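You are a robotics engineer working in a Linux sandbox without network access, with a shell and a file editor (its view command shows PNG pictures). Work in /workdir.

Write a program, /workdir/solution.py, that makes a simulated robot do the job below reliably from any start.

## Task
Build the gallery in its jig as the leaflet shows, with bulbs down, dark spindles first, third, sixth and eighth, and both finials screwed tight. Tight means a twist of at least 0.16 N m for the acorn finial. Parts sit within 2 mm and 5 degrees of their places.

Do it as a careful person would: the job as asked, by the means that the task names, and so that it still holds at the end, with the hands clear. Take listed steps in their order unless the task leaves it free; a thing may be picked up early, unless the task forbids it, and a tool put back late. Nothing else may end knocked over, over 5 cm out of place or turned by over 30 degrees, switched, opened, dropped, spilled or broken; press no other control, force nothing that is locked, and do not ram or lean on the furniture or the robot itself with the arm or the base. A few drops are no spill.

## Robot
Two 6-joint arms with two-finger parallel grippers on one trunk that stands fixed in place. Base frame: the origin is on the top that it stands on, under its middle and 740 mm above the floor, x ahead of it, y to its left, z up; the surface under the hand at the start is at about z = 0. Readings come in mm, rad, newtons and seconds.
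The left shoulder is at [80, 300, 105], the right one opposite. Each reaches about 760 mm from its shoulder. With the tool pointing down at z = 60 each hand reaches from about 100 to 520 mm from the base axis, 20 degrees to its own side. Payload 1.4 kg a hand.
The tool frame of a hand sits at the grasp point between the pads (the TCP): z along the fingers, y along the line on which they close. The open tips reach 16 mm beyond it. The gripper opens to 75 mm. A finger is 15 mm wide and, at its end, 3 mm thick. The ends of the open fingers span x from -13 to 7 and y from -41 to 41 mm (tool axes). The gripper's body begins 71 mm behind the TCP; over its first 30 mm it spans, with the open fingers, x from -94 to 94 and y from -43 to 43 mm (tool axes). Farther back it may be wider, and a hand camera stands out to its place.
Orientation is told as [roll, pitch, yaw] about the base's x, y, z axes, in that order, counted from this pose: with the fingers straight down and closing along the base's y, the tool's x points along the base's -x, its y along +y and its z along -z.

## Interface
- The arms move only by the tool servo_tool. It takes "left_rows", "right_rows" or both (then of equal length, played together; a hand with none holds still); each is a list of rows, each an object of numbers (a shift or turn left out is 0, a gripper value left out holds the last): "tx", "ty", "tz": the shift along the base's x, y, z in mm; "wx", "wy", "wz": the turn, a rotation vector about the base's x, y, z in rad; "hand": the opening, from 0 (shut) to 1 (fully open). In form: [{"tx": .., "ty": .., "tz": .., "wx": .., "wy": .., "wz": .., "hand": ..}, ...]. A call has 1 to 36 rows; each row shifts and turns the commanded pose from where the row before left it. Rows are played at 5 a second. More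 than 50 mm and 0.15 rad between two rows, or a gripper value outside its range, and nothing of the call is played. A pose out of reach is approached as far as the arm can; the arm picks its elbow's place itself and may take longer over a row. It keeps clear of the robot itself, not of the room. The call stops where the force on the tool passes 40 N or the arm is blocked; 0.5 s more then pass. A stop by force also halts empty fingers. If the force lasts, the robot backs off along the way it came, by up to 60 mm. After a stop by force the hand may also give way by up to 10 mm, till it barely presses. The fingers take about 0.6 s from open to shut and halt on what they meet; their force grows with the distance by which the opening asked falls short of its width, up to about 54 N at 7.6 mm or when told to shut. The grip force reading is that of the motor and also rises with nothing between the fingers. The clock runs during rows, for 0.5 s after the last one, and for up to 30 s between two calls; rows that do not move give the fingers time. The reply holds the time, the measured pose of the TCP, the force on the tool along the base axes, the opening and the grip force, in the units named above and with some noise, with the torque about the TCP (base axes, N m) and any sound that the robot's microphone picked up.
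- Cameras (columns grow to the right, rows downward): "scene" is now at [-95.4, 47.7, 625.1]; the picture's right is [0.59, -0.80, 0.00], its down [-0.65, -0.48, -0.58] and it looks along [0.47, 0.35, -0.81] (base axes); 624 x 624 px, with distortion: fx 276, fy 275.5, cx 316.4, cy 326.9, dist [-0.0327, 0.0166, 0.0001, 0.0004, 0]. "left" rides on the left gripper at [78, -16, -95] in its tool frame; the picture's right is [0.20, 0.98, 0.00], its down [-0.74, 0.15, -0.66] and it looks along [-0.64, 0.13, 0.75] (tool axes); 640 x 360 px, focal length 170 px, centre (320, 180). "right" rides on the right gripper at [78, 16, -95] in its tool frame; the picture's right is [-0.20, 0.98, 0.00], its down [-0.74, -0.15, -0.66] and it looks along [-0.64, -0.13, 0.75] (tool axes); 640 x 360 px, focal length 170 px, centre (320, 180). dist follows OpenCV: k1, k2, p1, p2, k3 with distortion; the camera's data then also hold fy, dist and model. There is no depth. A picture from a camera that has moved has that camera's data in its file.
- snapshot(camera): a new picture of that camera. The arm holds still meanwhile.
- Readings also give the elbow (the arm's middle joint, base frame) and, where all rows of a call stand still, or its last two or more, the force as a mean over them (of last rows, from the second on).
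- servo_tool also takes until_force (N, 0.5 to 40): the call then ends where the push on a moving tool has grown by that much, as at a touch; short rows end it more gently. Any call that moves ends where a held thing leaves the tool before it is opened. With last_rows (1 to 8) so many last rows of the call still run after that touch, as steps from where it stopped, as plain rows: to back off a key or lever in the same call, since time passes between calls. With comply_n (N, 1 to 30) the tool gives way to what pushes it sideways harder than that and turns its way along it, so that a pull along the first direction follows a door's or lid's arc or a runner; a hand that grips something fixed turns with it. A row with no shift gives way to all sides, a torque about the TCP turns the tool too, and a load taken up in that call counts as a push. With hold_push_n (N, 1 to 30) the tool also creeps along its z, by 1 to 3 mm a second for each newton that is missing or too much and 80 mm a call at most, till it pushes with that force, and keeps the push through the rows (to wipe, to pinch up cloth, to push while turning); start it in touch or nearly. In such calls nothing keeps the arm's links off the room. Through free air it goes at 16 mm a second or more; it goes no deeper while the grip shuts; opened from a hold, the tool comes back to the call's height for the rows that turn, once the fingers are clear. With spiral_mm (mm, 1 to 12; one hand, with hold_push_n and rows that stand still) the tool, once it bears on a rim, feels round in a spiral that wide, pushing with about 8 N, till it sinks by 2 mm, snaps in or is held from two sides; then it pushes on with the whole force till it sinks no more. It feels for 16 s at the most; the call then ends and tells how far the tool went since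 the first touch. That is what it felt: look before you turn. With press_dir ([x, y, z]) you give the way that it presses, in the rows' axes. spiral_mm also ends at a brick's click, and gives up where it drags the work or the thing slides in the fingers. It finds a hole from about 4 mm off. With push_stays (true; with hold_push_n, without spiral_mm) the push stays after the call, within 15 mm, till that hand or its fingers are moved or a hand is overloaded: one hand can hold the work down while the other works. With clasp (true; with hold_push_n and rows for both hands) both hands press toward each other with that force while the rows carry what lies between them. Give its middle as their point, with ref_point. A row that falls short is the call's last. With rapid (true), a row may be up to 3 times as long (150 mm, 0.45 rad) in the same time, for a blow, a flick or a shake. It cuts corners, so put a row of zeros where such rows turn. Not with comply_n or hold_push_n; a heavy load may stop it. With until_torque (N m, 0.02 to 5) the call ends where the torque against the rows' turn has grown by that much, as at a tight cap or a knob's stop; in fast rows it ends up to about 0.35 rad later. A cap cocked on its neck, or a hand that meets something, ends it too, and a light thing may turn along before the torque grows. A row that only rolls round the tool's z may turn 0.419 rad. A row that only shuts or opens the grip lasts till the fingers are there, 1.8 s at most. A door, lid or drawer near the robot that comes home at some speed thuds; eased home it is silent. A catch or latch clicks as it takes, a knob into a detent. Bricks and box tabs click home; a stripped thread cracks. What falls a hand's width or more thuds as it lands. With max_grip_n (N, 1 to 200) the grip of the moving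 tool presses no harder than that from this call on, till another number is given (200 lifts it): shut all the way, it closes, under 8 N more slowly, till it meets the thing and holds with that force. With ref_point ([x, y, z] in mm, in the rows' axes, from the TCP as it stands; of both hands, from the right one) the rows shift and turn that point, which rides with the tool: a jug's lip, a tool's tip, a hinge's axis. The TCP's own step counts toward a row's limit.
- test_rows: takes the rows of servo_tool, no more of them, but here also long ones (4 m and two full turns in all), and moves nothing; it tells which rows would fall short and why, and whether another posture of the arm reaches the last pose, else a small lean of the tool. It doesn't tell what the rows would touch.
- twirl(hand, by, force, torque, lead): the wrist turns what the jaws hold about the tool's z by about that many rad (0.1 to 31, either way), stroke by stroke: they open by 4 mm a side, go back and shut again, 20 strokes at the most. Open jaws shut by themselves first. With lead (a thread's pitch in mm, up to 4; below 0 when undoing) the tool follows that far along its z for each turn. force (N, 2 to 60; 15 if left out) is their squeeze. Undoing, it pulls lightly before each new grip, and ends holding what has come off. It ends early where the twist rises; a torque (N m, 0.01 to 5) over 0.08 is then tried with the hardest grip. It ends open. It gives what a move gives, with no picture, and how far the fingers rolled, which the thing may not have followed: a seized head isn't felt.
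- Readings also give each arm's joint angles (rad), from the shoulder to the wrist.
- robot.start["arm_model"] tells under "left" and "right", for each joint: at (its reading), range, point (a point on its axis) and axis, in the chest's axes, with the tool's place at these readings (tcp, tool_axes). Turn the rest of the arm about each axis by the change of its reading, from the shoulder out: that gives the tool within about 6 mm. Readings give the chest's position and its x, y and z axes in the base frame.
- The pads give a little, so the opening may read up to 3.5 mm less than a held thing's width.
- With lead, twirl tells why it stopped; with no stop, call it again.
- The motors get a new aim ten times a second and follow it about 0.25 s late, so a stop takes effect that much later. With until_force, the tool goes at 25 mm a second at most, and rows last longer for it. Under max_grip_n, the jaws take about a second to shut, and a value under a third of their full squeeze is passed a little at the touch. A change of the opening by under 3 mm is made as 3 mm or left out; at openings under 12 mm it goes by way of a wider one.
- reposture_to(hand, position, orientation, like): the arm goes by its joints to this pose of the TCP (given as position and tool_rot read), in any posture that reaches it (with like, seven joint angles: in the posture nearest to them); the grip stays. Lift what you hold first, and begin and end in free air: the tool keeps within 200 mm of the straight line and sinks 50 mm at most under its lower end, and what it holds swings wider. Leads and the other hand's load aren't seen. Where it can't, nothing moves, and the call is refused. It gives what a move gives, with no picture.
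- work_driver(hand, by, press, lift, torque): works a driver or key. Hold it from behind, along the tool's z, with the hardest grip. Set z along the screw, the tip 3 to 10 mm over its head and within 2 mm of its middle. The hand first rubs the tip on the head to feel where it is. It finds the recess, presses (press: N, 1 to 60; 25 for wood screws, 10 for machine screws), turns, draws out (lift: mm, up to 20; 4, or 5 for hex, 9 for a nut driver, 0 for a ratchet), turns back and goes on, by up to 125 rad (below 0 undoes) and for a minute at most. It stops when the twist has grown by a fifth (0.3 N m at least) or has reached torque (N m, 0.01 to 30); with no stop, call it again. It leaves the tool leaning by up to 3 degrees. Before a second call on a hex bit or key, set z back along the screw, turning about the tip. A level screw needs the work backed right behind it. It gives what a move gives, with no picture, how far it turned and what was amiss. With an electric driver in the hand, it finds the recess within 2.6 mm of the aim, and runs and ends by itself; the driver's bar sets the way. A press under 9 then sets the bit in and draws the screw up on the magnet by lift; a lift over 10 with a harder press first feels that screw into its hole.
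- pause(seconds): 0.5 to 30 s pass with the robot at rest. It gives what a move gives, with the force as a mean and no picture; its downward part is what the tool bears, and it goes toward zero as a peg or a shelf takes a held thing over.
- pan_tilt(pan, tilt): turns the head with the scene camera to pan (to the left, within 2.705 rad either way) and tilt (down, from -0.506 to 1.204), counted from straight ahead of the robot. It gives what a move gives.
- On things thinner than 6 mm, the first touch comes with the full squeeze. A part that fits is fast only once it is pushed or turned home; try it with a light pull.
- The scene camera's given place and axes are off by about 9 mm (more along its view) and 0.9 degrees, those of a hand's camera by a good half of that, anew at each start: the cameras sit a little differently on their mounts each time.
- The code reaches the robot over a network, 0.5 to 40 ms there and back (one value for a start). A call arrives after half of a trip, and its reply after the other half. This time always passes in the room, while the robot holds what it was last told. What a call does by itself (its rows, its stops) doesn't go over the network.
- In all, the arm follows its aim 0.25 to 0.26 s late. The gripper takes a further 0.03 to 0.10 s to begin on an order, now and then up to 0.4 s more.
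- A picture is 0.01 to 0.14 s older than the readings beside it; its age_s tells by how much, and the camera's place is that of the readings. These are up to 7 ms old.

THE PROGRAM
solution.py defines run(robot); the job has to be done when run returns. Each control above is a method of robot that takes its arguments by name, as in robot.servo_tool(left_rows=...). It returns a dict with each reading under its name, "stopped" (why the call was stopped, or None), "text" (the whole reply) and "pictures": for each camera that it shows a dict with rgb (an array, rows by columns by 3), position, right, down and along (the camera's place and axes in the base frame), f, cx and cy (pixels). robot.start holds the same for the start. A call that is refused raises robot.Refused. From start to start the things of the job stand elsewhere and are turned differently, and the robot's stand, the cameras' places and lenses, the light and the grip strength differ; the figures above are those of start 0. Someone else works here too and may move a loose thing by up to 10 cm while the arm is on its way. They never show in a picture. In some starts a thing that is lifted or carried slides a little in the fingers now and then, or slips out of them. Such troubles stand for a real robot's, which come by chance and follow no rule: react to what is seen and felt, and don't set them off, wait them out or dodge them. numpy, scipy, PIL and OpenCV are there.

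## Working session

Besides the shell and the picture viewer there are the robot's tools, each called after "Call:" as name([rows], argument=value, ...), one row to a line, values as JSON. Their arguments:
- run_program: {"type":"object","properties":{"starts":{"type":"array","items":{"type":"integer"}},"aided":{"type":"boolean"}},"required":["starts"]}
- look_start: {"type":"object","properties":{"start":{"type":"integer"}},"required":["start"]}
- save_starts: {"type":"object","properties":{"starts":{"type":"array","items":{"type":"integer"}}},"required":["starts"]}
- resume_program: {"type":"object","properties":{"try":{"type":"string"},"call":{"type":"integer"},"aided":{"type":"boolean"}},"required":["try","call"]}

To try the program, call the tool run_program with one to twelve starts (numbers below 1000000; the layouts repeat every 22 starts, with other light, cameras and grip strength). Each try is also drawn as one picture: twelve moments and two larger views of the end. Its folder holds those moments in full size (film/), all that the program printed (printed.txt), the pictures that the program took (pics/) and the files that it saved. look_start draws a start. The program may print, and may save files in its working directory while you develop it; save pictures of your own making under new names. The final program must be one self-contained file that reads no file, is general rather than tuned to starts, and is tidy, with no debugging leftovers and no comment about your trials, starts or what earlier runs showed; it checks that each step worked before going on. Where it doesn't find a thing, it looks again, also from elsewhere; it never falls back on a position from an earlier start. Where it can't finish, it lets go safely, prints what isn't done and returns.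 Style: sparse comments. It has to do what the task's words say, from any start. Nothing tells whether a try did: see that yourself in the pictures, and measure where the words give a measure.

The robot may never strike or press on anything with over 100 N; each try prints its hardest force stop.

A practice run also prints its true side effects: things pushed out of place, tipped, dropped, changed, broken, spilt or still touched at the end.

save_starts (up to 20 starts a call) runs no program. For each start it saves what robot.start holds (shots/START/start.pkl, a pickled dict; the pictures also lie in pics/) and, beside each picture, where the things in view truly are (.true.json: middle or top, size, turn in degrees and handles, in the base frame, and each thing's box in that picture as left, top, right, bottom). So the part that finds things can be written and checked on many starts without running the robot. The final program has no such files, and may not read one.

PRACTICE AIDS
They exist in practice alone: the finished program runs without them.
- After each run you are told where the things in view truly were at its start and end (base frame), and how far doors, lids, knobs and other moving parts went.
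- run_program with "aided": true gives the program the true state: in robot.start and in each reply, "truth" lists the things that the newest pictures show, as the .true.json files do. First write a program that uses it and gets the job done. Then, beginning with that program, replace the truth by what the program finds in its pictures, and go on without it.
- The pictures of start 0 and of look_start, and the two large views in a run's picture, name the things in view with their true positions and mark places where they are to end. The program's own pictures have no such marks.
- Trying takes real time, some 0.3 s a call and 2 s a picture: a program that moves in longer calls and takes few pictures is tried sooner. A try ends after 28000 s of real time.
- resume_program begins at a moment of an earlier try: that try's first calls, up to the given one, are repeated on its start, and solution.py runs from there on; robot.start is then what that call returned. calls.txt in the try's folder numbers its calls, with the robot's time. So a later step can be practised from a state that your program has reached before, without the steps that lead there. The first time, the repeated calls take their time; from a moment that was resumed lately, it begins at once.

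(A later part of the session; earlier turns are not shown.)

```bash
cd /workdir; python3 -c "
import json,pickle
for s in range(40):
    t={}
    for c in ['scene','left','right']:
        d=json.load(open(f'shots/{s}/pics/000_{c}.true.json'))
        for x in d['things']: t[(x['name'],tuple(x['centre']))]=x
    p=pickle.load(open(f'shots/{s}/start.pkl','rb'))
    print('start',s, p['head pan, tilt'], p['left_position'], p['pictures']['scene']['position'], p['pictures']['scene']['f'])
    out=[]
    seen=set()
    for k,x in t.items():
        n=x['name']
        if 'spindle' in n:
            if n in seen: continue
            seen.add(n)
        out.append(f\"{n.replace('gallery ','')} {[int(v) for v in x['centre']]} y{x['yaw']:.0f}\"+(f\" t{x['tilt']}\" if x['tilt'] else ''))
    print('    ','; '.join(out))
"
python3 -c "
from PIL import Image
for k in range(0,24,6):
    W=Image.new('RGB',(624*3,624*2))
    for i in range(6):
        W.paste(Image.open(f'/workdir/shots/{k+i}/pics/000_scene.png'),((i%3)*624,(i//3)*624))
    W.save(f'/tmp/m{k}.png')
"
```

```text
start 0 [0.635, 0.948] [399.1, 297.3, 131.6] [-95.4  47.7 625.1] 276.0
     jig [235, 330, 18] y-90; foot rail [235, 550, 62] y0; top rail [301, 618, 17] y-172; end post [130, 781, 39] y89; end post [185, 735, 39] y-179; dark spindle [130, 80, 51] y-89; pale spindle [132, 5, 51] y-89; acorn finial [353, 769, 25] y81; acorn finial [428, 757, 14] y68 t90; leaflet [525, 330, 133] y-90
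start 1 [0.648, 0.771] [398.7, 297.2, 131.8] [-87.4  55.  640.2] 257.0
     jig [335, 330, 18] y-90; foot rail [335, 550, 62] y0; top rail [294, 627, 17] y4; end post [279, 749, 39] y-148; end post [346, 820, 11] y1 t90; dark spindle [235, 90, 51] y-90; pale spindle [235, 15, 51] y-90; acorn finial [381, 683, 25] y93; acorn finial [483, 766, 25] y1; leaflet [625, 330, 133] y-90
start 2 [0.279, 0.833] [399.2, 297.2, 133.1] [-75.8  24.2 634.7] 331.3
     jig [389, 101, 18] y169; foot rail [385, 300, 62] y0; top rail [385, 375, 17] y0; end post [176, 456, 30] y-148; end post [310, 575, 11] y-171 t90; dark spindle [276, -150, 51] y-90; pale spindle [275, -225, 51] y-90; acorn finial [584, 519, 12] y-111 t109; right parts board [375, -226, 11] y-90; left parts board [385, 395, 5] y-90
start 3 [0.73, 0.99] [398.2, 297.6, 131.6] [-102.3   51.5  621.8] 317.7
     jig [235, 330, 18] y-90; foot rail [235, 550, 62] y0; top rail [235, 625, 17] y0; end post [106, 746, 39] y-26; end post [205, 762, 39] y-96; dark spindle [148, 89, 51] y-90; pale spindle [147, 14, 51] y-90; acorn finial [349, 750, 25] y-46; acorn finial [388, 677, 25] y133; leaflet [525, 330, 133] y-90
start 4 [0.611, 0.929] [399.2, 296.9, 131.8] [-93.3  46.8 626.6] 304.3
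     jig [335, 330, 18] y-90; foot rail [335, 550, 62] y0; top rail [335, 625, 17] y0; end post [138, 676, 11] y110 t90; end post [361, 670, 39] y121; dark spindle [235, 90, 51] y-90; pale spindle [235, 15, 51] y-90; acorn finial [455, 774, 25] y43; acorn finial [464, 688, 25] y-152; leaflet [627, 344, 133] y-90
start 5 [0.688, 1.031] [398.6, 297.5, 131.8] [-102.6   47.1  618.6] 320.5
     jig [235, 330, 18] y-90; foot rail [235, 550, 62] y0; top rail [294, 628, 17] y172; end post [150, 739, 39] y-36; end post [213, 781, 39] y15; dark spindle [127, 81, 51] y-89; pale spindle [128, 6, 51] y-89; acorn finial [300, 747, 25] y164; acorn finial [389, 771, 25] y78; leaflet [532, 303, 133] y-90
start 6 [0.536, 0.801] [399.1, 297.4, 131.5] [-83.1  45.7 637.5] 280.0
     jig [335, 330, 18] y-90; foot rail [335, 550, 62] y0; top rail [335, 625, 17] y0; end post [218, 734, 39] y-52; end post [374, 722, 39] y29; dark spindle [235, 90, 51] y-90; pale spindle [235, 15, 51] y-90; acorn finial [528, 743, 14] y-70 t90; acorn finial [450, 705, 25] y-180; leaflet [627, 411, 133] y-89
start 7 [0.709, 0.949] [400.0, 297.5, 112.6] [-99.1  52.2 625. ] 347.2
     jig [235, 330, 18] y-90; foot rail [235, 550, 62] y0; top rail [235, 625, 17] y0; end post [102, 831, 11] y-171 t90; end post [254, 781, 39] y-116; dark spindle [135, 90, 51] y-90; pale spindle [135, 15, 51] y-90; acorn finial [327, 821, 13] y134 t110; acorn finial [431, 727, 12] y-95 t109; leaflet [515, 356, 133] y-90
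start 8 [0.511, 0.902] [398.5, 297.2, 132.1] [-87.4  40.7 628.9] 267.8
     jig [335, 330, 18] y-90; foot rail [295, 546, 62] y-172; top rail [335, 625, 17] y0; end post [219, 722, 39] y-121; end post [439, 786, 39] y58; dark spindle [235, 90, 51] y-90; pale spindle [235, 15, 51] y-90; acorn finial [386, 768, 25] y4; acorn finial [488, 745, 25] y-140; leaflet [631, 286, 133] y-90
start 9 [0.661, 0.911] [399.8, 297.1, 115.4] [-94.6  50.8 628.1] 256.2
     jig [235, 330, 18] y-90; foot rail [235, 550, 62] y0; top rail [235, 625, 17] y0; end post [149, 764, 39] y-47; end post [247, 680, 39] y5; dark spindle [135, 90, 51] y-90; pale spindle [135, 15, 51] y-90; acorn finial [349, 779, 25] y135; acorn finial [350, 705, 25] y-180; leaflet [525, 343, 133] y-92
start 10 [0.6, 0.993] [398.2, 297.4, 132.4] [-96.3  43.6 621.6] 332.5
     jig [335, 330, 18] y-90; foot rail [335, 550, 62] y0; top rail [335, 625, 17] y0; end post [129, 681, 11] y91 t90; end post [292, 755, 39] y-150; dark spindle [235, 90, 51] y-90; pale spindle [235, 15, 51] y-90; acorn finial [417, 730, 25] y-121; acorn finial [488, 749, 25] y-172; leaflet [619, 334, 133] y-91
start 11 [0.621, 0.984] [399.7, 297.5, 115.5] [-96.9  45.2 622.1] 249.5
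     jig [355, 321, 18] y1; foot rail [318, 516, 62] y0; top rail [318, 591, 17] y0; end post [187, 736, 39] y29; end post [350, 642, 39] y-174; dark spindle [239, 88, 51] y-91; pale spindle [238, 13, 51] y-91; acorn finial [381, 696, 25] y-54; acorn finial [453, 648, 25] y-85; leaflet [630, 303, 133] y-90
start 12 [0.321, 0.967] [399.1, 297.4, 119.9] [-85.   24.9 623.6] 269.0
     jig [332, 115, 18] y165; foot rail [318, 340, 62] y-2; top rail [321, 415, 17] y-2; end post [249, 571, 39] y53; end post [330, 553, 39] y100; dark spindle [232, -139, 51] y-90; pale spindle [232, -214, 51] y-90; acorn finial [401, 538, 25] y-28; acorn finial [484, 482, 25] y90; right parts board [332, -214, 11] y-90
start 13 [0.607, 0.972] [399.3, 297.3, 113.1] [-95.4  44.9 623.2] 338.6
     jig [335, 330, 18] y-90; foot rail [335, 550, 62] y0; top rail [384, 638, 17] y177; end post [245, 750, 39] y179; end post [347, 697, 39] y-173; dark spindle [235, 90, 51] y-90; pale spindle [235, 15, 51] y-90; acorn finial [439, 734, 25] y87; acorn finial [490, 764, 25] y111; leaflet [625, 330, 133] y-90
start 14 [0.682, 0.876] [398.7, 297.5, 132.8] [-94.1  53.5 631. ] 288.3
     jig [335, 330, 18] y-90; foot rail [335, 550, 62] y0; top rail [335, 625, 17] y0; end post [174, 711, 39] y82; end post [491, 787, 39] y-168; dark spindle [235, 90, 51] y-90; pale spindle [235, 15, 51] y-90; acorn finial [396, 764, 25] y38; acorn finial [490, 724, 25] y14; leaflet [630, 370, 133] y-89
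start 15 [0.733, 1.045] [396.8, 297.4, 121.5] [-105.6   48.9  617.6] 341.9
     jig [235, 330, 18] y-90; foot rail [235, 550, 62] y0; top rail [235, 625, 17] y0; end post [108, 757, 39] y-57; end post [255, 779, 39] y115; dark spindle [135, 90, 51] y-90; pale spindle [135, 15, 51] y-90; acorn finial [321, 753, 25] y107; acorn finial [351, 672, 25] y-36; leaflet [522, 406, 133] y-93
start 16 [0.684, 0.96] [397.6, 297.3, 133.1] [-98.5  50.2 624.2] 264.0
     jig [235, 330, 18] y-90; foot rail [235, 550, 62] y0; top rail [235, 625, 17] y0; end post [144, 730, 39] y103; end post [268, 759, 39] y178; dark spindle [138, 88, 51] y-91; pale spindle [137, 13, 51] y-91; acorn finial [414, 761, 20] y-112 t26; acorn finial [342, 682, 25] y50; leaflet [531, 260, 133] y-90
start 17 [0.244, 0.946] [398.7, 297.4, 131.7] [-82.1  19.5 625.2] 327.6
     jig [404, 97, 18] y-1; foot rail [353, 299, 62] y1; top rail [417, 538, 17] y-172; end post [210, 523, 39] y-174; end post [417, 373, 39] y31; dark spindle [284, -167, 51] y-87; pale spindle [288, -242, 51] y-87; acorn finial [463, 355, 25] y93; acorn finial [496, 425, 25] y160; right parts board [388, -237, 11] y-87
start 18 [0.654, 1.059] [399.1, 297.2, 123.3] [-102.8   44.   616.6] 261.8
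     jig [235, 330, 18] y-90; foot rail [235, 550, 62] y0; top rail [282, 747, 17] y-91; end post [117, 659, 39] y43; end post [432, 603, 11] y84 t90; dark spindle [130, 75, 51] y-87; pale spindle [134, 0, 51] y-87; acorn finial [370, 713, 25] y120; acorn finial [359, 771, 25] y45; leaflet [522, 330, 133] y-90
start 19 [0.682, 0.96] [397.8, 297.2, 135.7] [-98.3  50.1 624.3] 341.5
     jig [235, 330, 18] y-90; foot rail [235, 550, 62] y0; top rail [235, 625, 17] y0; end post [139, 788, 39] y-108; end post [478, 666, 30] y-27; dark spindle [135, 90, 51] y-90; pale spindle [135, 15, 51] y-90; acorn finial [352, 691, 25] y-177; acorn finial [381, 745, 25] y27; leaflet [517, 387, 133] y-91
start 20 [0.737, 1.038] [398.4, 297.7, 125.3] [-105.5   49.6  618.1] 312.3
     jig [235, 330, 18] y-90; foot rail [235, 550, 62] y0; top rail [235, 625, 17] y0; end post [24, 743, 30] y-114; end post [271, 775, 39] y160; dark spindle [130, 79, 51] y-88; pale spindle [132, 4, 51] y-88; acorn finial [391, 812, 14] y0 t90; acorn finial [392, 724, 25] y-143; leaflet [524, 251, 133] y-91
start 21 [0.628, 1.009] [398.0, 297.5, 132.1] [-98.6  44.7 620.4] 305.8
     jig [335, 330, 18] y-90; foot rail [335, 550, 62] y0; top rail [335, 625, 17] y0; end post [203, 697, 39] y126; end post [355, 776, 39] y34; dark spindle [234, 89, 51] y-91; pale spindle [234, 14, 51] y-91; acorn finial [411, 686, 25] y-107; acorn finial [452, 782, 25] y-101; leaflet [625, 342, 133] y-88
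start 22 [0.724, 0.922] [399.1, 297.2, 131.7] [-98.5  54.3 627.3] 323.0
     jig [235, 330, 18] y-90; foot rail [235, 550, 62] y0; top rail [301, 618, 17] y-172; end post [130, 781, 39] y89; end post [185, 735, 39] y-179; dark spindle [130, 80, 51] y-89; pale spindle [132, 5, 51] y-89; acorn finial [353, 769, 25] y81; acorn finial [428, 757, 14] y68 t90; leaflet [525, 330, 133] y-90
start 23 [0.702, 1.004] [398.8, 297.0, 131.8] [-101.7   49.3  620.9] 256.2
     jig [335, 330, 18] y-90; foot rail [335, 550, 62] y0; top rail [294, 627, 17] y4; end post [279, 749, 39] y-148; end post [346, 820, 11] y1 t90; dark spindle [235, 90, 51] y-90; pale spindle [235, 15, 51] y-90; acorn finial [381, 683, 25] y93; acorn finial [483, 766, 25] y1; leaflet [625, 330, 133] y-90
start 24 [0.302, 0.948] [399.1, 297.3, 132.8] [-83.4  23.9 625.1] 307.6
     jig [389, 101, 18] y169; foot rail [385, 300, 62] y0; top rail [385, 375, 17] y0; end post [176, 456, 30] y-148; end post [310, 575, 11] y-171 t90; dark spindle [276, -150, 51] y-90; pale spindle [275, -225, 51] y-90; acorn finial [584, 519, 12] y-111 t109; right parts board [375, -226, 11] y-90; left parts board [385, 395, 5] y-90
start 25 [0.735, 0.913] [398.6, 297.7, 131.8] [-98.7  55.4 628. ] 250.2
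     jig [235, 330, 18] y-90; foot rail [235, 550, 62] y0; top rail [235, 625, 17] y0; end post [106, 746, 39] y-26; end post [205, 762, 39] y-96; dark spindle [148, 89, 51] y-90; pale spindle [147, 14, 51] y-90; acorn finial [349, 750, 25] y-46; acorn finial [388, 677, 25] y133; leaflet [525, 330, 133] y-90
start 26 [0.632, 0.967] [399.3, 297.0, 131.8] [-96.3  46.6 623.6] 295.2
     jig [335, 330, 18] y-90; foot rail [335, 550, 62] y0; top rail [335, 625, 17] y0; end post [138, 676, 11] y110 t90; end post [361, 670, 39] y121; dark spindle [235, 90, 51] y-90; pale spindle [235, 15, 51] y-90; acorn finial [455, 774, 25] y43; acorn finial [464, 688, 25] y-152; leaflet [627, 344, 133] y-90
start 27 [0.668, 1.051] [398.5, 297.5, 131.7] [-102.9   45.1  617.2] 337.3
     jig [235, 330, 18] y-90; foot rail [235, 550, 62] y0; top rail [294, 628, 17] y172; end post [150, 739, 39] y-36; end post [213, 781, 39] y15; dark spindle [127, 81, 51] y-89; pale spindle [128, 6, 51] y-89; acorn finial [300, 747, 25] y164; acorn finial [389, 771, 25] y78; leaflet [532, 303, 133] y-90
start 28 [0.611, 0.892] [398.7, 297.0, 131.7] [-91.2  48.1 629.7] 325.3
     jig [335, 330, 18] y-90; foot rail [335, 550, 62] y0; top rail [335, 625, 17] y0; end post [218, 734, 39] y-52; end post [374, 722, 39] y29; dark spindle [235, 90, 51] y-90; pale spindle [235, 15, 51] y-90; acorn finial [528, 743, 14] y-70 t90; acorn finial [450, 705, 25] y-180; leaflet [627, 411, 133] y-89
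start 29 [0.698, 1.089] [399.4, 297.4, 112.8] [-106.5   44.8  614.5] 269.5
     jig [235, 330, 18] y-90; foot rail [235, 550, 62] y0; top rail [235, 625, 17] y0; end post [102, 831, 11] y-171 t90; end post [254, 781, 39] y-116; dark spindle [135, 90, 51] y-90; pale spindle [135, 15, 51] y-90; acorn finial [327, 821, 13] y134 t110; acorn finial [431, 727, 12] y-95 t109; leaflet [515, 356, 133] y-90
start 30 [0.552, 0.827] [398.7, 297.2, 132.5] [-85.1  46.2 635.3] 278.3
     jig [335, 330, 18] y-90; foot rail [295, 546, 62] y-172; top rail [335, 625, 17] y0; end post [219, 722, 39] y-121; end post [439, 786, 39] y58; dark spindle [235, 90, 51] y-90; pale spindle [235, 15, 51] y-90; acorn finial [386, 768, 25] y4; acorn finial [488, 745, 25] y-140; leaflet [631, 286, 133] y-90
start 31 [0.696, 0.885] [399.9, 296.9, 115.3] [-95.2  54.2 630.3] 278.8
     jig [235, 330, 18] y-90; foot rail [235, 550, 62] y0; top rail [235, 625, 17] y0; end post [149, 764, 39] y-47; end post [247, 680, 39] y5; dark spindle [135, 90, 51] y-90; pale spindle [135, 15, 51] y-90; acorn finial [349, 779, 25] y135; acorn finial [350, 705, 25] y-180; leaflet [525, 343, 133] y-92
start 32 [0.571, 0.955] [398.4, 297.3, 132.1] [-92.8  43.1 624.6] 275.4
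     jig [335, 330, 18] y-90; foot rail [335, 550, 62] y0; top rail [335, 625, 17] y0; end post [129, 681, 11] y91 t90; end post [292, 755, 39] y-150; dark spindle [235, 90, 51] y-90; pale spindle [235, 15, 51] y-90; acorn finial [417, 730, 25] y-121; acorn finial [488, 749, 25] y-172; leaflet [619, 334, 133] y-91
start 33 [0.581, 0.89] [399.6, 297.3, 115.7] [-89.6  46.2 629.9] 313.0
     jig [355, 321, 18] y1; foot rail [318, 516, 62] y0; top rail [318, 591, 17] y0; end post [187, 736, 39] y29; end post [350, 642, 39] y-174; dark spindle [239, 88, 51] y-91; pale spindle [238, 13, 51] y-91; acorn finial [381, 696, 25] y-54; acorn finial [453, 648, 25] y-85; leaflet [630, 303, 133] y-90
start 34 [0.293, 1.073] [399.0, 297.4, 120.1] [-92.   20.5 615.6] 280.3
     jig [332, 115, 18] y165; foot rail [318, 340, 62] y-2; top rail [321, 415, 17] y-2; end post [249, 571, 39] y53; end post [330, 553, 39] y100; dark spindle [232, -139, 51] y-90; pale spindle [232, -214, 51] y-90; acorn finial [401, 538, 25] y-28; acorn finial [484, 482, 25] y90; right parts board [332, -214, 11] y-90
start 35 [0.555, 1.037] [399.4, 297.4, 113.1] [-97.2  38.8 618.3] 268.1
     jig [335, 330, 18] y-90; foot rail [335, 550, 62] y0; top rail [384, 638, 17] y177; end post [245, 750, 39] y179; end post [347, 697, 39] y-173; dark spindle [235, 90, 51] y-90; pale spindle [235, 15, 51] y-90; acorn finial [439, 734, 25] y87; acorn finial [490, 764, 25] y111; leaflet [625, 330, 133] y-90
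start 36 [0.621, 1.038] [398.5, 297.7, 132.7] [-100.1   42.8  618.1] 273.6
     jig [335, 330, 18] y-90; foot rail [335, 550, 62] y0; top rail [335, 625, 17] y0; end post [174, 711, 39] y82; end post [491, 787, 39] y-168; dark spindle [235, 90, 51] y-90; pale spindle [235, 15, 51] y-90; acorn finial [396, 764, 25] y38; acorn finial [490, 724, 25] y14; leaflet [630, 370, 133] y-89
start 37 [0.75, 1.005] [397.2, 297.7, 121.3] [-104.3   51.8  620.6] 315.7
     jig [235, 330, 18] y-90; foot rail [235, 550, 62] y0; top rail [235, 625, 17] y0; end post [108, 757, 39] y-57; end post [255, 779, 39] y115; dark spindle [135, 90, 51] y-90; pale spindle [135, 15, 51] y-90; acorn finial [321, 753, 25] y107; acorn finial [351, 672, 25] y-36; leaflet [522, 406, 133] y-93
start 38 [0.695, 1.045] [397.8, 297.2, 133.1] [-103.7   46.9  617.6] 319.3
     jig [235, 330, 18] y-90; foot rail [235, 550, 62] y0; top rail [235, 625, 17] y0; end post [144, 730, 39] y103; end post [268, 759, 39] y178; dark spindle [138, 88, 51] y-91; pale spindle [137, 13, 51] y-91; acorn finial [414, 761, 20] y-112 t26; acorn finial [342, 682, 25] y50; leaflet [531, 260, 133] y-90
start 39 [0.302, 0.942] [398.6, 297.4, 131.8] [-82.9  23.9 625.5] 331.6
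     jig [404, 97, 18] y-1; foot rail [353, 299, 62] y1; top rail [417, 538, 17] y-172; end post [210, 523, 39] y-174; end post [417, 373, 39] y31; dark spindle [284, -167, 51] y-87; pale spindle [288, -242, 51] y-87; acorn finial [463, 355, 25] y93; acorn finial [496, 425, 25] y160; right parts board [388, -237, 11] y-87
```

View /tmp/m0.png

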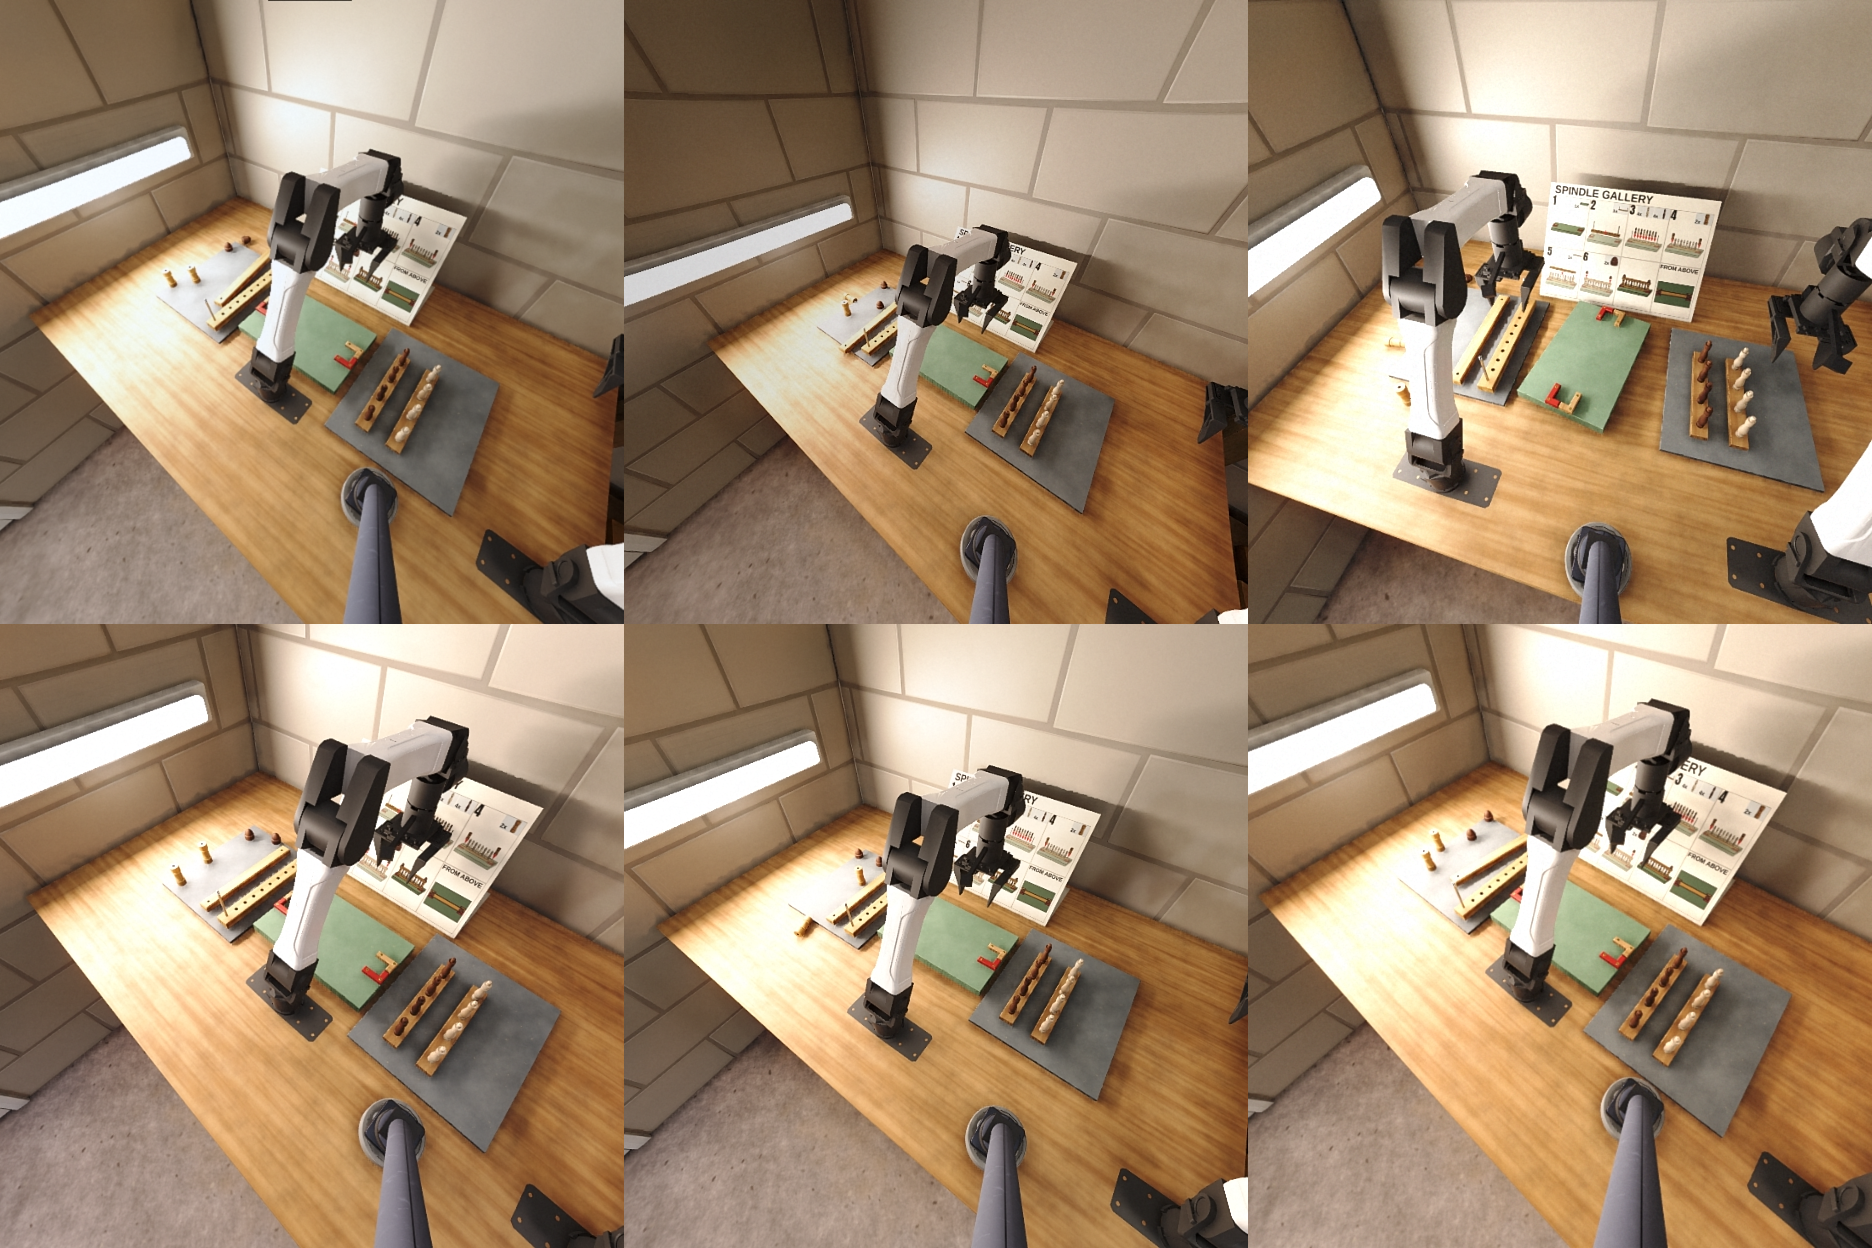

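View /tmp/m12.png

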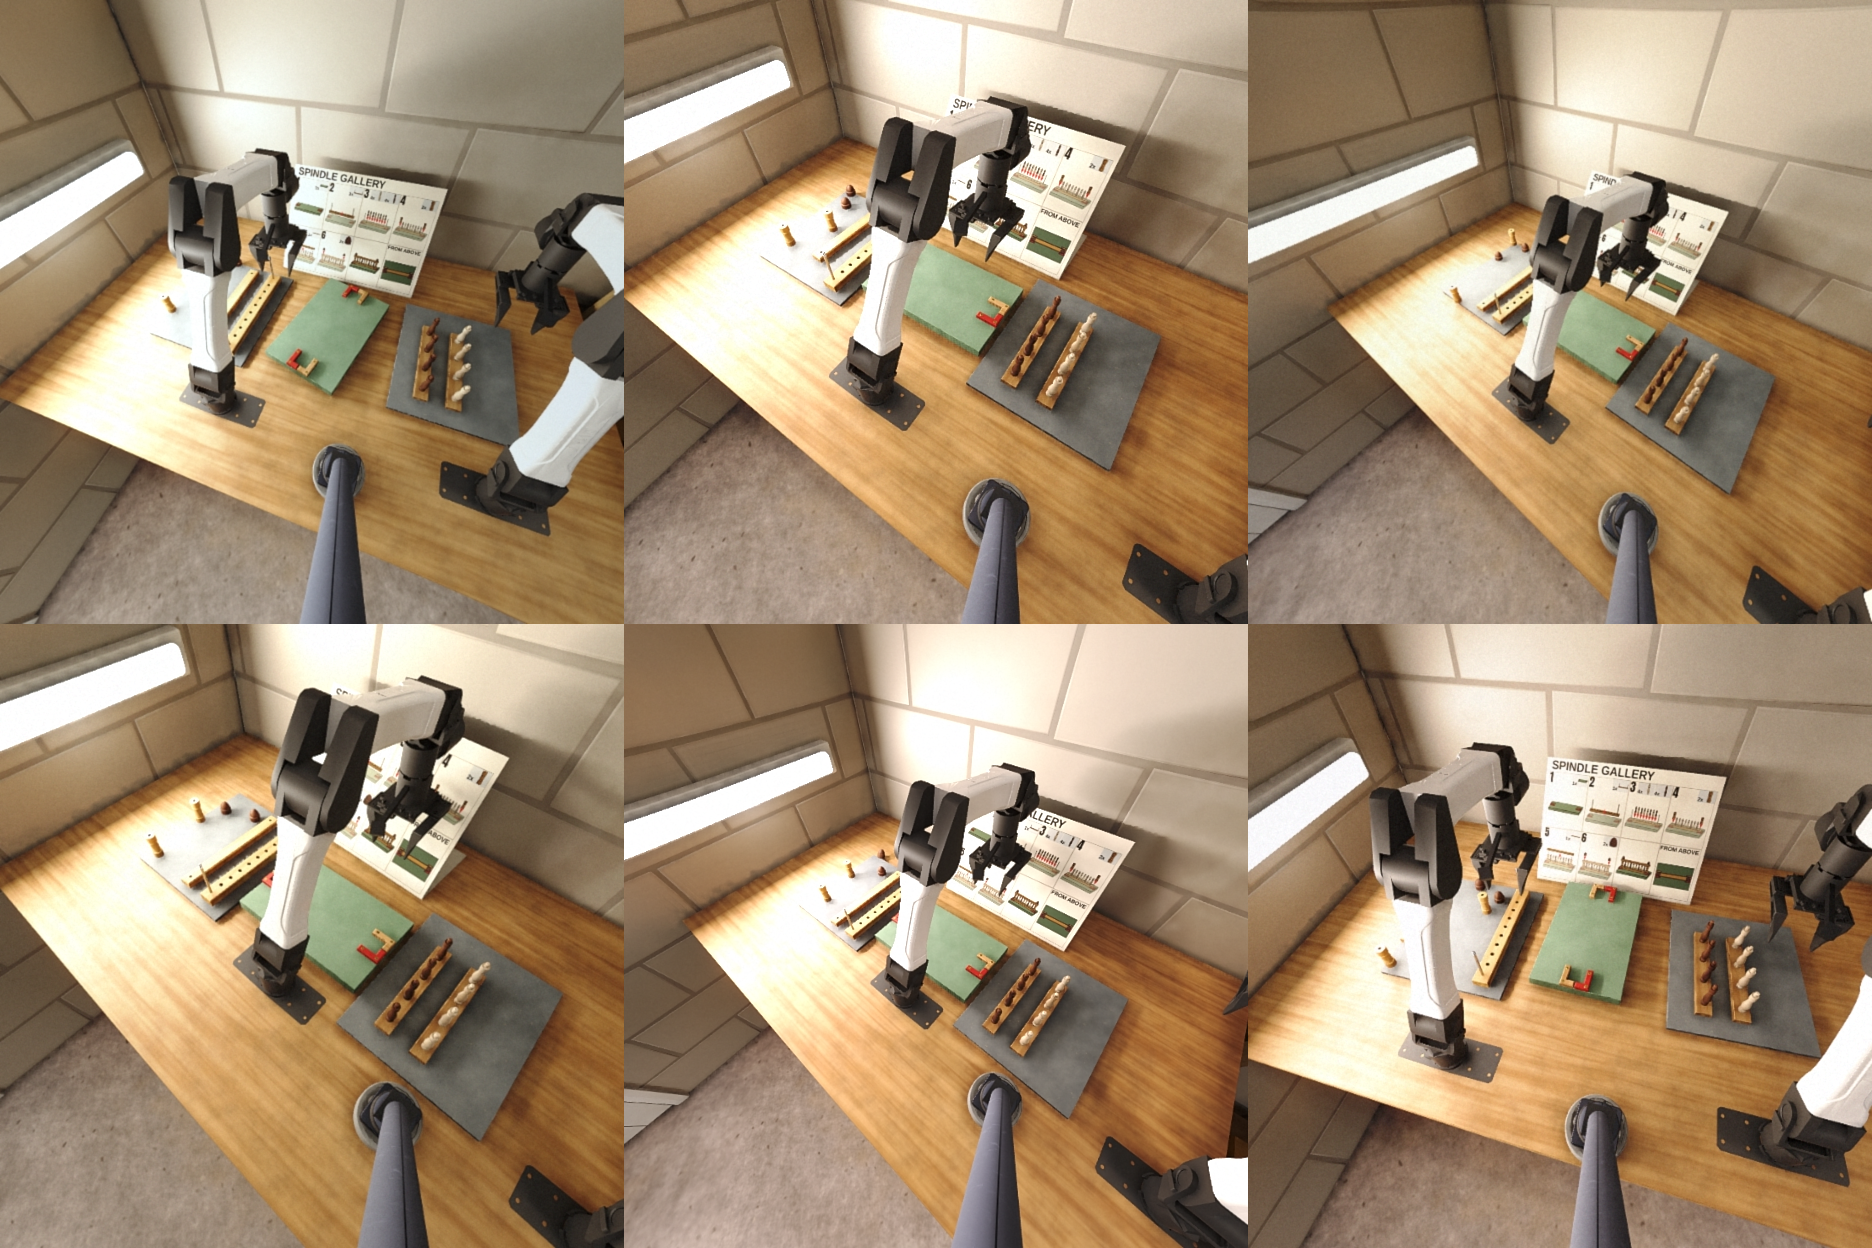

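```bash
mkdir -p /workdir/dev; cd /workdir; cat > dev/base0.py <<'EOF'
import numpy as np, pickle, json
from scipy.spatial.transform import Rotation as Ro
R0=np.diag([-1.,1.,-1.])
def rot(rpy): return Ro.from_euler('xyz',rpy).as_matrix()@R0
class A:
    def __init__(s,robot,h):
        s.r=robot; s.h=h; s.last=robot.start
        s.p=np.array(robot.start[h+'_position']); s.R=rot(robot.start[h+'_tool_rot'])
    def go(s,p,rpy,hand=None,step=40,**k):
        p=np.array(p,float); R=rot(rpy)
        d=p-s.p; w=Ro.from_matrix(R@s.R.T).as_rotvec()
        n=int(max(1,np.ceil(np.linalg.norm(d)/step),np.ceil(np.linalg.norm(w)/0.14)))
        row=dict(zip(['tx','ty','tz','wx','wy','wz'],map(float,np.r_[d,w]/n)))
        if hand is not None: row['hand']=hand
        rows=[dict(row) for _ in range(n)]
        r=s.r.servo_tool(**{s.h+'_rows':rows},**k)
        s.p=p; s.R=R; s.last=r
        print('go',p,np.round(rpy,3),'->',r[s.h+'_position'],r[s.h+'_tool_rot'],r[s.h+'_ft_force'],r['stopped'],r['time'],list(r['pictures']))
        return r
EOF
cat dev/base0.py > solution.py; cat >> solution.py <<'EOF'
def run(robot):
    a=A(robot,'left')
    print(dir(robot))
    r=a.go([399,297,200],[0,0,0]); print(r['text']); print(r.keys())
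    for z,x in ((250,500),(130,450)):
        for y in (480,380,280,180):
            a.go([x,y,z],[0,-0.55,0])
            r=robot.snapshot(camera='left')
    print(r['text']); print(r.get('truth'))
    a.go([350,330,200],[0,0,0])
    a.go([350,330,120],[0,0.3,0]); robot.snapshot(camera='left')
    a.go([330,440,120],[0,0.3,0]); robot.snapshot(camera='left')
    a.go([330,440,200],[0,0.3,0])
    a.go([330,600,200],[0,0.3,0]); robot.snapshot(camera='left')
    a.go([330,720,130],[0,0.3,0]); robot.snapshot(camera='left')
    a.go([330,720,200],[0,0.3,0])
    a.go([330,100,200],[0,0.3,0]); robot.snapshot(camera='left')
    a.go([200,50,100],[0,0.0,0]); robot.snapshot(camera='left')
    a.go([200,50,200],[0,0.0,0])
EOF
```

```text
(no output)
```

Call:
run_program(starts=[1], aided=true)

```text
start 1: the program ran to its end; ended at 25 s after 33 calls; force stops 1, the hardest at 69 N; side effects: none; picture: runs/004_start1/film.png
truly, at the start (base frame, mm): gallery jig middle [335.0, 330.0, 18.0], turned -90.0 degrees; gallery foot rail middle [335.0, 550.0, 62.0], turned 0.0 degrees; gallery top rail middle [294.0, 627.0, 17.0], turned 4.0 degrees; end post middle [279.0, 749.0, 39.0], turned -148.0 degrees; end post middle [346.0, 820.0, 11.0], turned 1.0 degrees; dark spindle middle [235.0, 90.0, 51.0], turned -90.0 degrees; dark spindle middle [290.0, 90.0, 51.0], turned -90.0 degrees; dark spindle middle [345.0, 90.0, 51.0], turned -90.0 degrees; dark spindle middle [400.0, 90.0, 51.0], turned -90.0 degrees; pale spindle middle [235.0, 15.0, 51.0], turned -90.0 degrees; pale spindle middle [290.0, 15.0, 51.0], turned -90.0 degrees; pale spindle middle [345.0, 15.0, 51.0], turned -90.0 degrees; pale spindle middle [400.0, 15.0, 51.0], turned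 -90.0 degrees; acorn finial middle [381.0, 683.0, 25.0], turned 93.0 degrees; acorn finial middle [483.0, 766.0, 25.0], turned 1.0 degrees; gallery leaflet middle [625.0, 330.0, 133.0], turned -90.0 degrees
truly, at the end (base frame, mm): gallery jig middle [335.0, 330.0, 18.0], turned -90.0 degrees; gallery foot rail middle [335.0, 554.0, 62.0], turned 1.0 degrees; gallery top rail middle [294.0, 627.0, 17.0], turned 5.0 degrees; end post middle [279.0, 749.0, 39.0], turned -148.0 degrees; end post middle [346.0, 820.0, 11.0], turned 1.0 degrees; dark spindle middle [190.0, -47.0, 51.0], turned -95.0 degrees; dark spindle middle [246.0, -53.0, 51.0], turned -103.0 degrees; dark spindle middle [300.0, -59.0, 51.0], turned -80.0 degrees; dark spindle middle [354.0, -64.0, 51.0], turned -93.0 degrees; pale spindle middle [183.0, -122.0, 51.0], turned -95.0 degrees; pale spindle middle [238.0, -127.0, 51.0], turned -96.0 degrees; pale spindle middle [292.0, -133.0, 51.0], turned -96.0 degrees; pale spindle middle [347.0, -138.0, 51.0], turned -95.0 degrees; acorn finial middle [381.0, 683.0, 25.0], turned 93.0 degrees; acorn finial middle [483.0, 766.0, 25.0], turned 1.0 degrees; right gallery parts board middle [282.0, -132.0, 11.0], turned -96.0 degrees
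': 'dark spindle', 'centre': [345.0, 90.0, 51.0], 'size': [17.0, 17.0, 79.0], 'yaw': -90.0, 'tilt': 0, 'foot_top_z': [12.0, 90.0]}, {'name': 'dark spindle', 'centre': [400.0, 90.0, 51.0], 'size': [17.0, 17.0, 79.0], 'yaw': -90.0, 'tilt': 0, 'foot_top_z': [12.0, 90.0]}, {'name': 'pale spindle', 'centre': [235.0, 15.0, 51.0], 'size': [17.0, 17.0, 79.0], 'yaw': -90.0, 'tilt': 0, 'foot_top_z': [12.0, 90.0]}, {'name': 'pale spindle', 'centre': [290.0, 15.0, 51.0], 'size': [17.0, 17.0, 79.0], 'yaw': -90.0, 'tilt': 0, 'foot_top_z': [12.0, 90.0]}, {'name': 'pale spindle', 'centre': [345.0, 15.0, 51.0], 'size': [17.0, 17.0, 79.0], 'yaw': -90.0, 'tilt': 0, 'foot_top_z': [12.0, 90.0]}, {'name': 'pale spindle', 'centre': [400.0, 15.0, 51.0], 'size': [17.0, 17.0, 79.0], 'yaw': -90.0, 'tilt': 0, 'foot_top_z': [12.0, 90.0]}, {'name': 'acorn finial', 'centre': [381.0, 683.0, 25.0], 'size': [28.0, 28.0, 32.0], 'yaw': 93.0, 'tilt': 0, 'foot_top_z': [9.0, 41.0]}, {'name': 'acorn finial', 'centre': [483.0, 766.0, 25.0], 'size': [28.0, 28.0, 32.0], 'yaw': 1.0, 'tilt': 0, 'foot_top_z': [9.0, 41.0]}, {'name': 'right gallery parts board', 'centre': [335.0, 15.0, 11.0], 'size': [290.0, 330.0, 21.0], 'yaw': -90.0, 'tilt': 0, 'foot_top_z': [0.0, 21.0]}]
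go [350. 330. 200.] [0 0 0] -> [347.6, 331.8, 155.7] [0.0, -0.009, 0.009] [2.7, -0.6, 1.2] None 13.1 []
go [350. 330. 120.] [0.  0.3 0. ] -> [347.4, 330.7, 77.4] [-0.009, 0.288, -0.002] [-1.1, 0.3, 0.3] None 14.2 []
go [330. 440. 120.] [0.  0.3 0. ] -> [329.1, 439.3, 76.3] [-0.006, 0.288, 0.005] [-4.3, -1.7, -0.7] None 15.3 []
go [330. 440. 200.] [0.  0.3 0. ] -> [328.9, 440.6, 95.8] [-0.007, 0.289, 0.005] [4.6, 2.1, 0.6] None 16.0 []
go [330. 600. 200.] [0.  0.3 0. ] -> [327.8, 460.0, 96.0] [-0.002, 0.282, 0.003] [-3.5, -1.0, -1.4] None 16.7 []
go [330. 720. 130.] [0.  0.3 0. ] -> [325.0, 577.3, 28.4] [-0.005, 0.291, 0.01] [-5.5, -5.6, 3.9] None 18.1 []
go [330. 720. 200.] [0.  0.3 0. ] -> [326.3, 579.2, 56.6] [0.002, 0.281, 0.009] [5.6, 3.3, 0.0] None 19.0 []
go [330. 100. 200.] [0.  0.3 0. ] -> [327.0, 23.1, 58.3] [0.012, 0.276, -0.007] [-4.5, 6.7, 1.5] None 22.5 []
go [200.  50. 100.] [0. 0. 0.] -> [253.1, -15.2, 31.0] [-0.068, 0.136, 0.018] [-5.2, 0.2, 8.5] stopped in row 4 (left hand): the force on the tool passed its limit at 69 N (the readings are from after the stop); the commanded pose is now the measured one 23.8 []
go [200.  50. 200.] [0. 0. 0.] -> [269.7, 0.4, 124.8] [-0.028, 0.163, 0.018] [-1.5, 1.2, -1.4] None 24.9 []
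```

```bash
cd /workdir/runs/004_start1; ls . pics film; cut -c1-600 printed.txt; cut -c1-300 calls.txt | head -50
```

```text
.:
calls.txt
film
film.png
pics
printed.txt
solution.py

film:
00_0s.png
01_0s.png
02_6s.png
03_6s.png
04_12s.png
05_12s.png
06_17s.png
07_17s.png
08_22s.png
09_22s.png
10_25s.png
11_25s.png

pics:
000_left.json
000_left.png
000_right.json
000_right.png
000_scene.json
000_scene.png
003_left.json
003_left.png
005_left.json
005_left.png
007_left.json
007_left.png
010_left.json
010_left.png
012_left.json
012_left.png
014_left.json
014_left.png
016_left.json
016_left.png
019_left.json
019_left.png
022_left.json
022_left.png
024_left.json
024_left.png
028_left.json
028_left.png
030_left.json
030_left.png
034_left.json
034_left.png
036_left.json
036_left.png
['Refused', '__class__', '__copy__', '__deepcopy__', '__delattr__', '__dict__', '__dir__', '__doc__', '__eq__', '__firstlineno__', '__format__', '__ge__', '__getattr__', '__getattribute__', '__getstate__', '__gt__', '__hash__', '__init__', '__init_subclass__', '__le__', '__lt__', '__module__', '__ne__', '__new__', '__reduce__', '__reduce_ex__', '__repr__', '__setattr__', '__sizeof__', '__static_attributes__', '__str__', '__subclasshook__', '__weakref__', '_answer', '_n', 'start']
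go [399. 297. 200.] [0 0 0] -> [399.0, 296.9, 154.0] [-0.005, -0.007, 0.003] [-6.9, -0.2, -2.7] None 0.8 []
time: 0.8
left_position: [399.0, 296.9, 154.0]
left_tool_rot: [-0.005, -0.007, 0.003]
left_ft_force: [-6.9, -0.2, -2.7]
left_wrist_torque: [0.02, -0.05, -0.04]
left_grip_width: 75.0
left_grasp_force: 0.0
left_joint angles: [0.005, 0.45, 0.0, 1.155, 1.531, 1.566, 0.009]
left_elbow: [195.0, 299.1, 342.9]
left hand out of reach, approached as far as the arm can: row 1 (row 1: joint 4 at its end (1 is at the shoulder); short by 11.0 mm and 0.0 rad)
right_position: [399.5, -297.5, 130.8]
right_tool_rot: [0.003, -0.007, -0.005]
right_ft_force: [0.0, 1.1, -0.4]
right_wrist_torque: [0.02, 0.03, 0.0]
right_grip_width: 75.0
right_grasp_force: 0.1
right_joint angles: [0.005, 0.435, 0.0, 1.271, 1.431, 1.567, 0.009]
right_elbow: [190.8, -299.0, 345.0]
left joints allow a turn about the tool's z of: [2.094, -2.094]
chest position: [0.1, 0.0, 105.1]
chest axes: [[1.0, 0.0, 0.0], [0.0, 1.0, 0.0], [0.0, 0.0, 1.0]]
head pan, tilt: [0.648, 0.771]
dict_keys(['stopped', 'text', 'time', 'left_position', 'left_tool_rot', 'left_ft_force', 'left_wrist_torque', 'left_grip_width', 'left_grasp_force', 'left_joint angles', 'left_elbow', 'left hand out of reach, approached as far as the arm can', 'right_position', 'right_tool_rot', 'right_ft_force', 'right_wrist_torque', 'right_grip_width', 'right_grasp_force', 'right_joint angles', 'right_elbow', "left joints allow a turn about the tool's z of", 'chest position', 'chest axes', 'head pan, tilt', 'truth', 'pictures'])
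go [500. 480. 250.] [ 0.   -0.55  0.  ] -> [499.0, 481.8, 204.3] [-0.003, -0.553, 0.007] [5.1, 1.8, 2.4] None 2.5 []
go [500. 380. 250.] [ 0.   -0.55  0.  ] -> [498.7, 380.3, 203.5] [-0.007, -0.55, -0.004] [6.0, 1.2, 3.2] None 3.6 []
go [500. 280. 250.] [ 0.   -0.55  0.  ] -> [497.1, 281.0, 204.4] [-0.005, -0.548, -0.003] [3.9, 0.5, 1.0] None 4.7 []
go [500. 180. 250.] [ 0.   -0.55  0.  ] -> [498.2, 179.8, 205.3] [-0.007, -0.559, -0.002] [-3.2, 2.1, -3.6] None 5.8 []
go [450. 480. 130.] [ 0.   -0.55  0.  ] -> [448.0, 479.0, 84.8] [-0.004, -0.548, 0.009] [-4.7, -2.3, -1.4] None 8.2 []
go [450. 380. 130.] [ 0.   -0.55  0.  ] -> [448.9, 380.6, 84.0] [-0.005, -0.55, -0.004] [5.2, 1.3, 1.2] None 9.3 []
go [450. 280. 130.] [ 0.   -0.55  0.  ] -> [445.7, 280.4, 85.0] [-0.003, -0.548, -0.003] [-1.0, 1.2, -1.1] None 10.4 []
go [450. 180. 130.] [ 0.   -0.55  0.  ] -> [447.5, 180.5, 86.7] [-0.007, -0.558, -0.002] [-4.5, 2.2, -1.7] None 11.5 []
taken
[{'name': 'gallery jig', 'centre': [335.0, 330.0, 18.0], 'size': [317.0, 200.0, 36.0], 'yaw': -90.0, 'tilt': 0, 'foot_top_z': [0.0, 36.0]}, {'name': 'gallery foot rail', 'centre': [335.0, 550.0, 62.0], 'size': [290.0, 36.0, 106.0], 'yaw': 0.0, 'tilt': 0, 'foot_top_z': [9.0, 115.0]}, {'name': 'gallery top rail', 'centre': [294.0, 627.0, 17.0], 'size': [290.0, 30.0, 16.0], 'yaw': 4.0, 'tilt': 0, 'foot_top_z': [9.0, 25.0]}, {'name': 'end post', 'centre': [279.0, 749.0, 39.0], 'size': [24.0, 24.0, 60.0], 'yaw': -148.0, 'tilt': 0, 'foot_top_z': [9.0, 69.0]}, {'name': 'end post', 'centre': [346.0, 8
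go [350. 330. 200.] [0 0 0] -> [347.6, 331.8, 155.7] [0.0, -0.009, 0.009] [2.7, -0.6, 1.2] None 13.1 []
go [350. 330. 120.] [0.  0.3 0. ] -> [347.4, 330.7, 77.4] [-0.009, 0.288, -0.002] [-1.1, 0.3, 0.3] None 14.2 []
go [330. 440. 120.] [0.  0.3 0. ] -> [329.1, 439.3, 76.3] [-0.006, 0.288, 0.005] [-4.3, -1.7, -0.7] None 15.3 []
go [330. 440. 200.] [0.  0.3 0. ] -> [328.9, 440.6, 95.8] [-0.007, 0.289, 0.005] [4.6, 2.1, 0.6] None 16.0 []
go [330. 600. 200.] [0.  0.3 0. ] -> [327.8, 460.0, 96.0] [-0.002, 0.282, 0.003] [-3.5, -1.0, -1.4] None 16.7 []
go [330. 720. 130.] [0.  0.3 0. ] -> [325.0, 577.3, 28.4] [-0.005, 0.291, 0.01] [-5.5, -5.6, 3.9] None 18.1 []
go [330. 720. 200.] [0.  0.3 0. ] -> [326.3, 579.2, 56.6] [0.002, 0.281, 0.009] [5.6, 3.3, 0.0] None 19.0 []
go [330. 100. 200.] [0.  0.3 0. ] -> [327.0, 23.1, 58.3] [0.012, 0.276, -0.007] [-4.5, 6.7, 1.5] None 22.5 []
go [200.  50. 100.] [0. 0. 0.] -> [253.1, -15.2, 31.0] [-0.068, 0.136, 0.018] [-5.2, 0.2, 8.5] stopped in row 4 (left hand): the force on the tool passed its limit at 69 N (the readings are from after the stop); the commanded pose is now the measured one 23.8 []
go [200.  50. 200.] [0. 0. 0.] -> [269.7, 0.4, 124.8] [-0.028, 0.163, 0.018] [-1.5, 1.2, -1.4] None 24.9 []
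1 0.8 s servo_tool
2 2.5 s servo_tool
3 2.5 s snapshot
4 3.6 s servo_tool
5 3.6 s snapshot
6 4.7 s servo_tool
7 4.7 s snapshot
8 5.8 s servo_tool
9 5.8 s snapshot
10 8.2 s servo_tool
11 8.2 s snapshot
12 9.3 s servo_tool
13 9.3 s snapshot
14 10.4 s servo_tool
15 10.4 s snapshot
16 11.5 s servo_tool
17 11.5 s snapshot
18 13.1 s servo_tool
19 14.2 s servo_tool
20 14.2 s snapshot
21 15.3 s servo_tool
22 15.3 s snapshot
23 16.0 s servo_tool
24 16.7 s servo_tool
25 16.7 s snapshot
26 18.1 s servo_tool
27 18.1 s snapshot
28 19.0 s servo_tool
29 22.5 s servo_tool
30 22.5 s snapshot
31 23.8 s servo_tool
32 23.8 s snapshot
33 24.9 s servo_tool
```

```bash
cd /workdir/runs/004_start1/pics; cat > /workdir/dev/mont.py <<'EOF'
import sys
from PIL import Image, ImageDraw
def mont(files,out,cols=2,scale=1.0,rot=True,crop=None):
    ims=[]
    for f in files:
        im=Image.open(f).convert('RGB')
        if crop: im=im.crop(crop)
        if rot and 'scene' not in f: im=im.rotate(180)
        im=im.resize((int(im.width*scale),int(im.height*scale)),Image.BICUBIC)
        ImageDraw.Draw(im).text((3,3),f.split('/')[-1],fill=(255,0,255))
        ims.append(im)
    w=max(i.width for i in ims);h=max(i.height for i in ims)
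    W=Image.new('RGB',(w*cols,h*((len(ims)+cols-1)//cols)))
    for i,im in enumerate(ims): W.paste(im,((i%cols)*w,(i//cols)*h))
    W.save(out)
if __name__=='__main__':
    import argparse
    p=argparse.ArgumentParser(); p.add_argument('files',nargs='+'); p.add_argument('-o',default='/tmp/m.png'); p.add_argument('-c',type=int,default=2); p.add_argument('-s',type=float,default=1); p.add_argument('-n',action='store_true'); p.add_argument('--crop',default=None)
    a=p.parse_args(); mont(a.files,a.o,a.c,a.s,not a.n,tuple(map(int,a.crop.split(','))) if a.crop else None)
EOF
python3 /workdir/dev/mont.py 003_left.png 005_left.png 007_left.png 010_left.png 012_left.png 014_left.png 016_left.png 019_left.png -s 1.5
```

```text
(no output)
```

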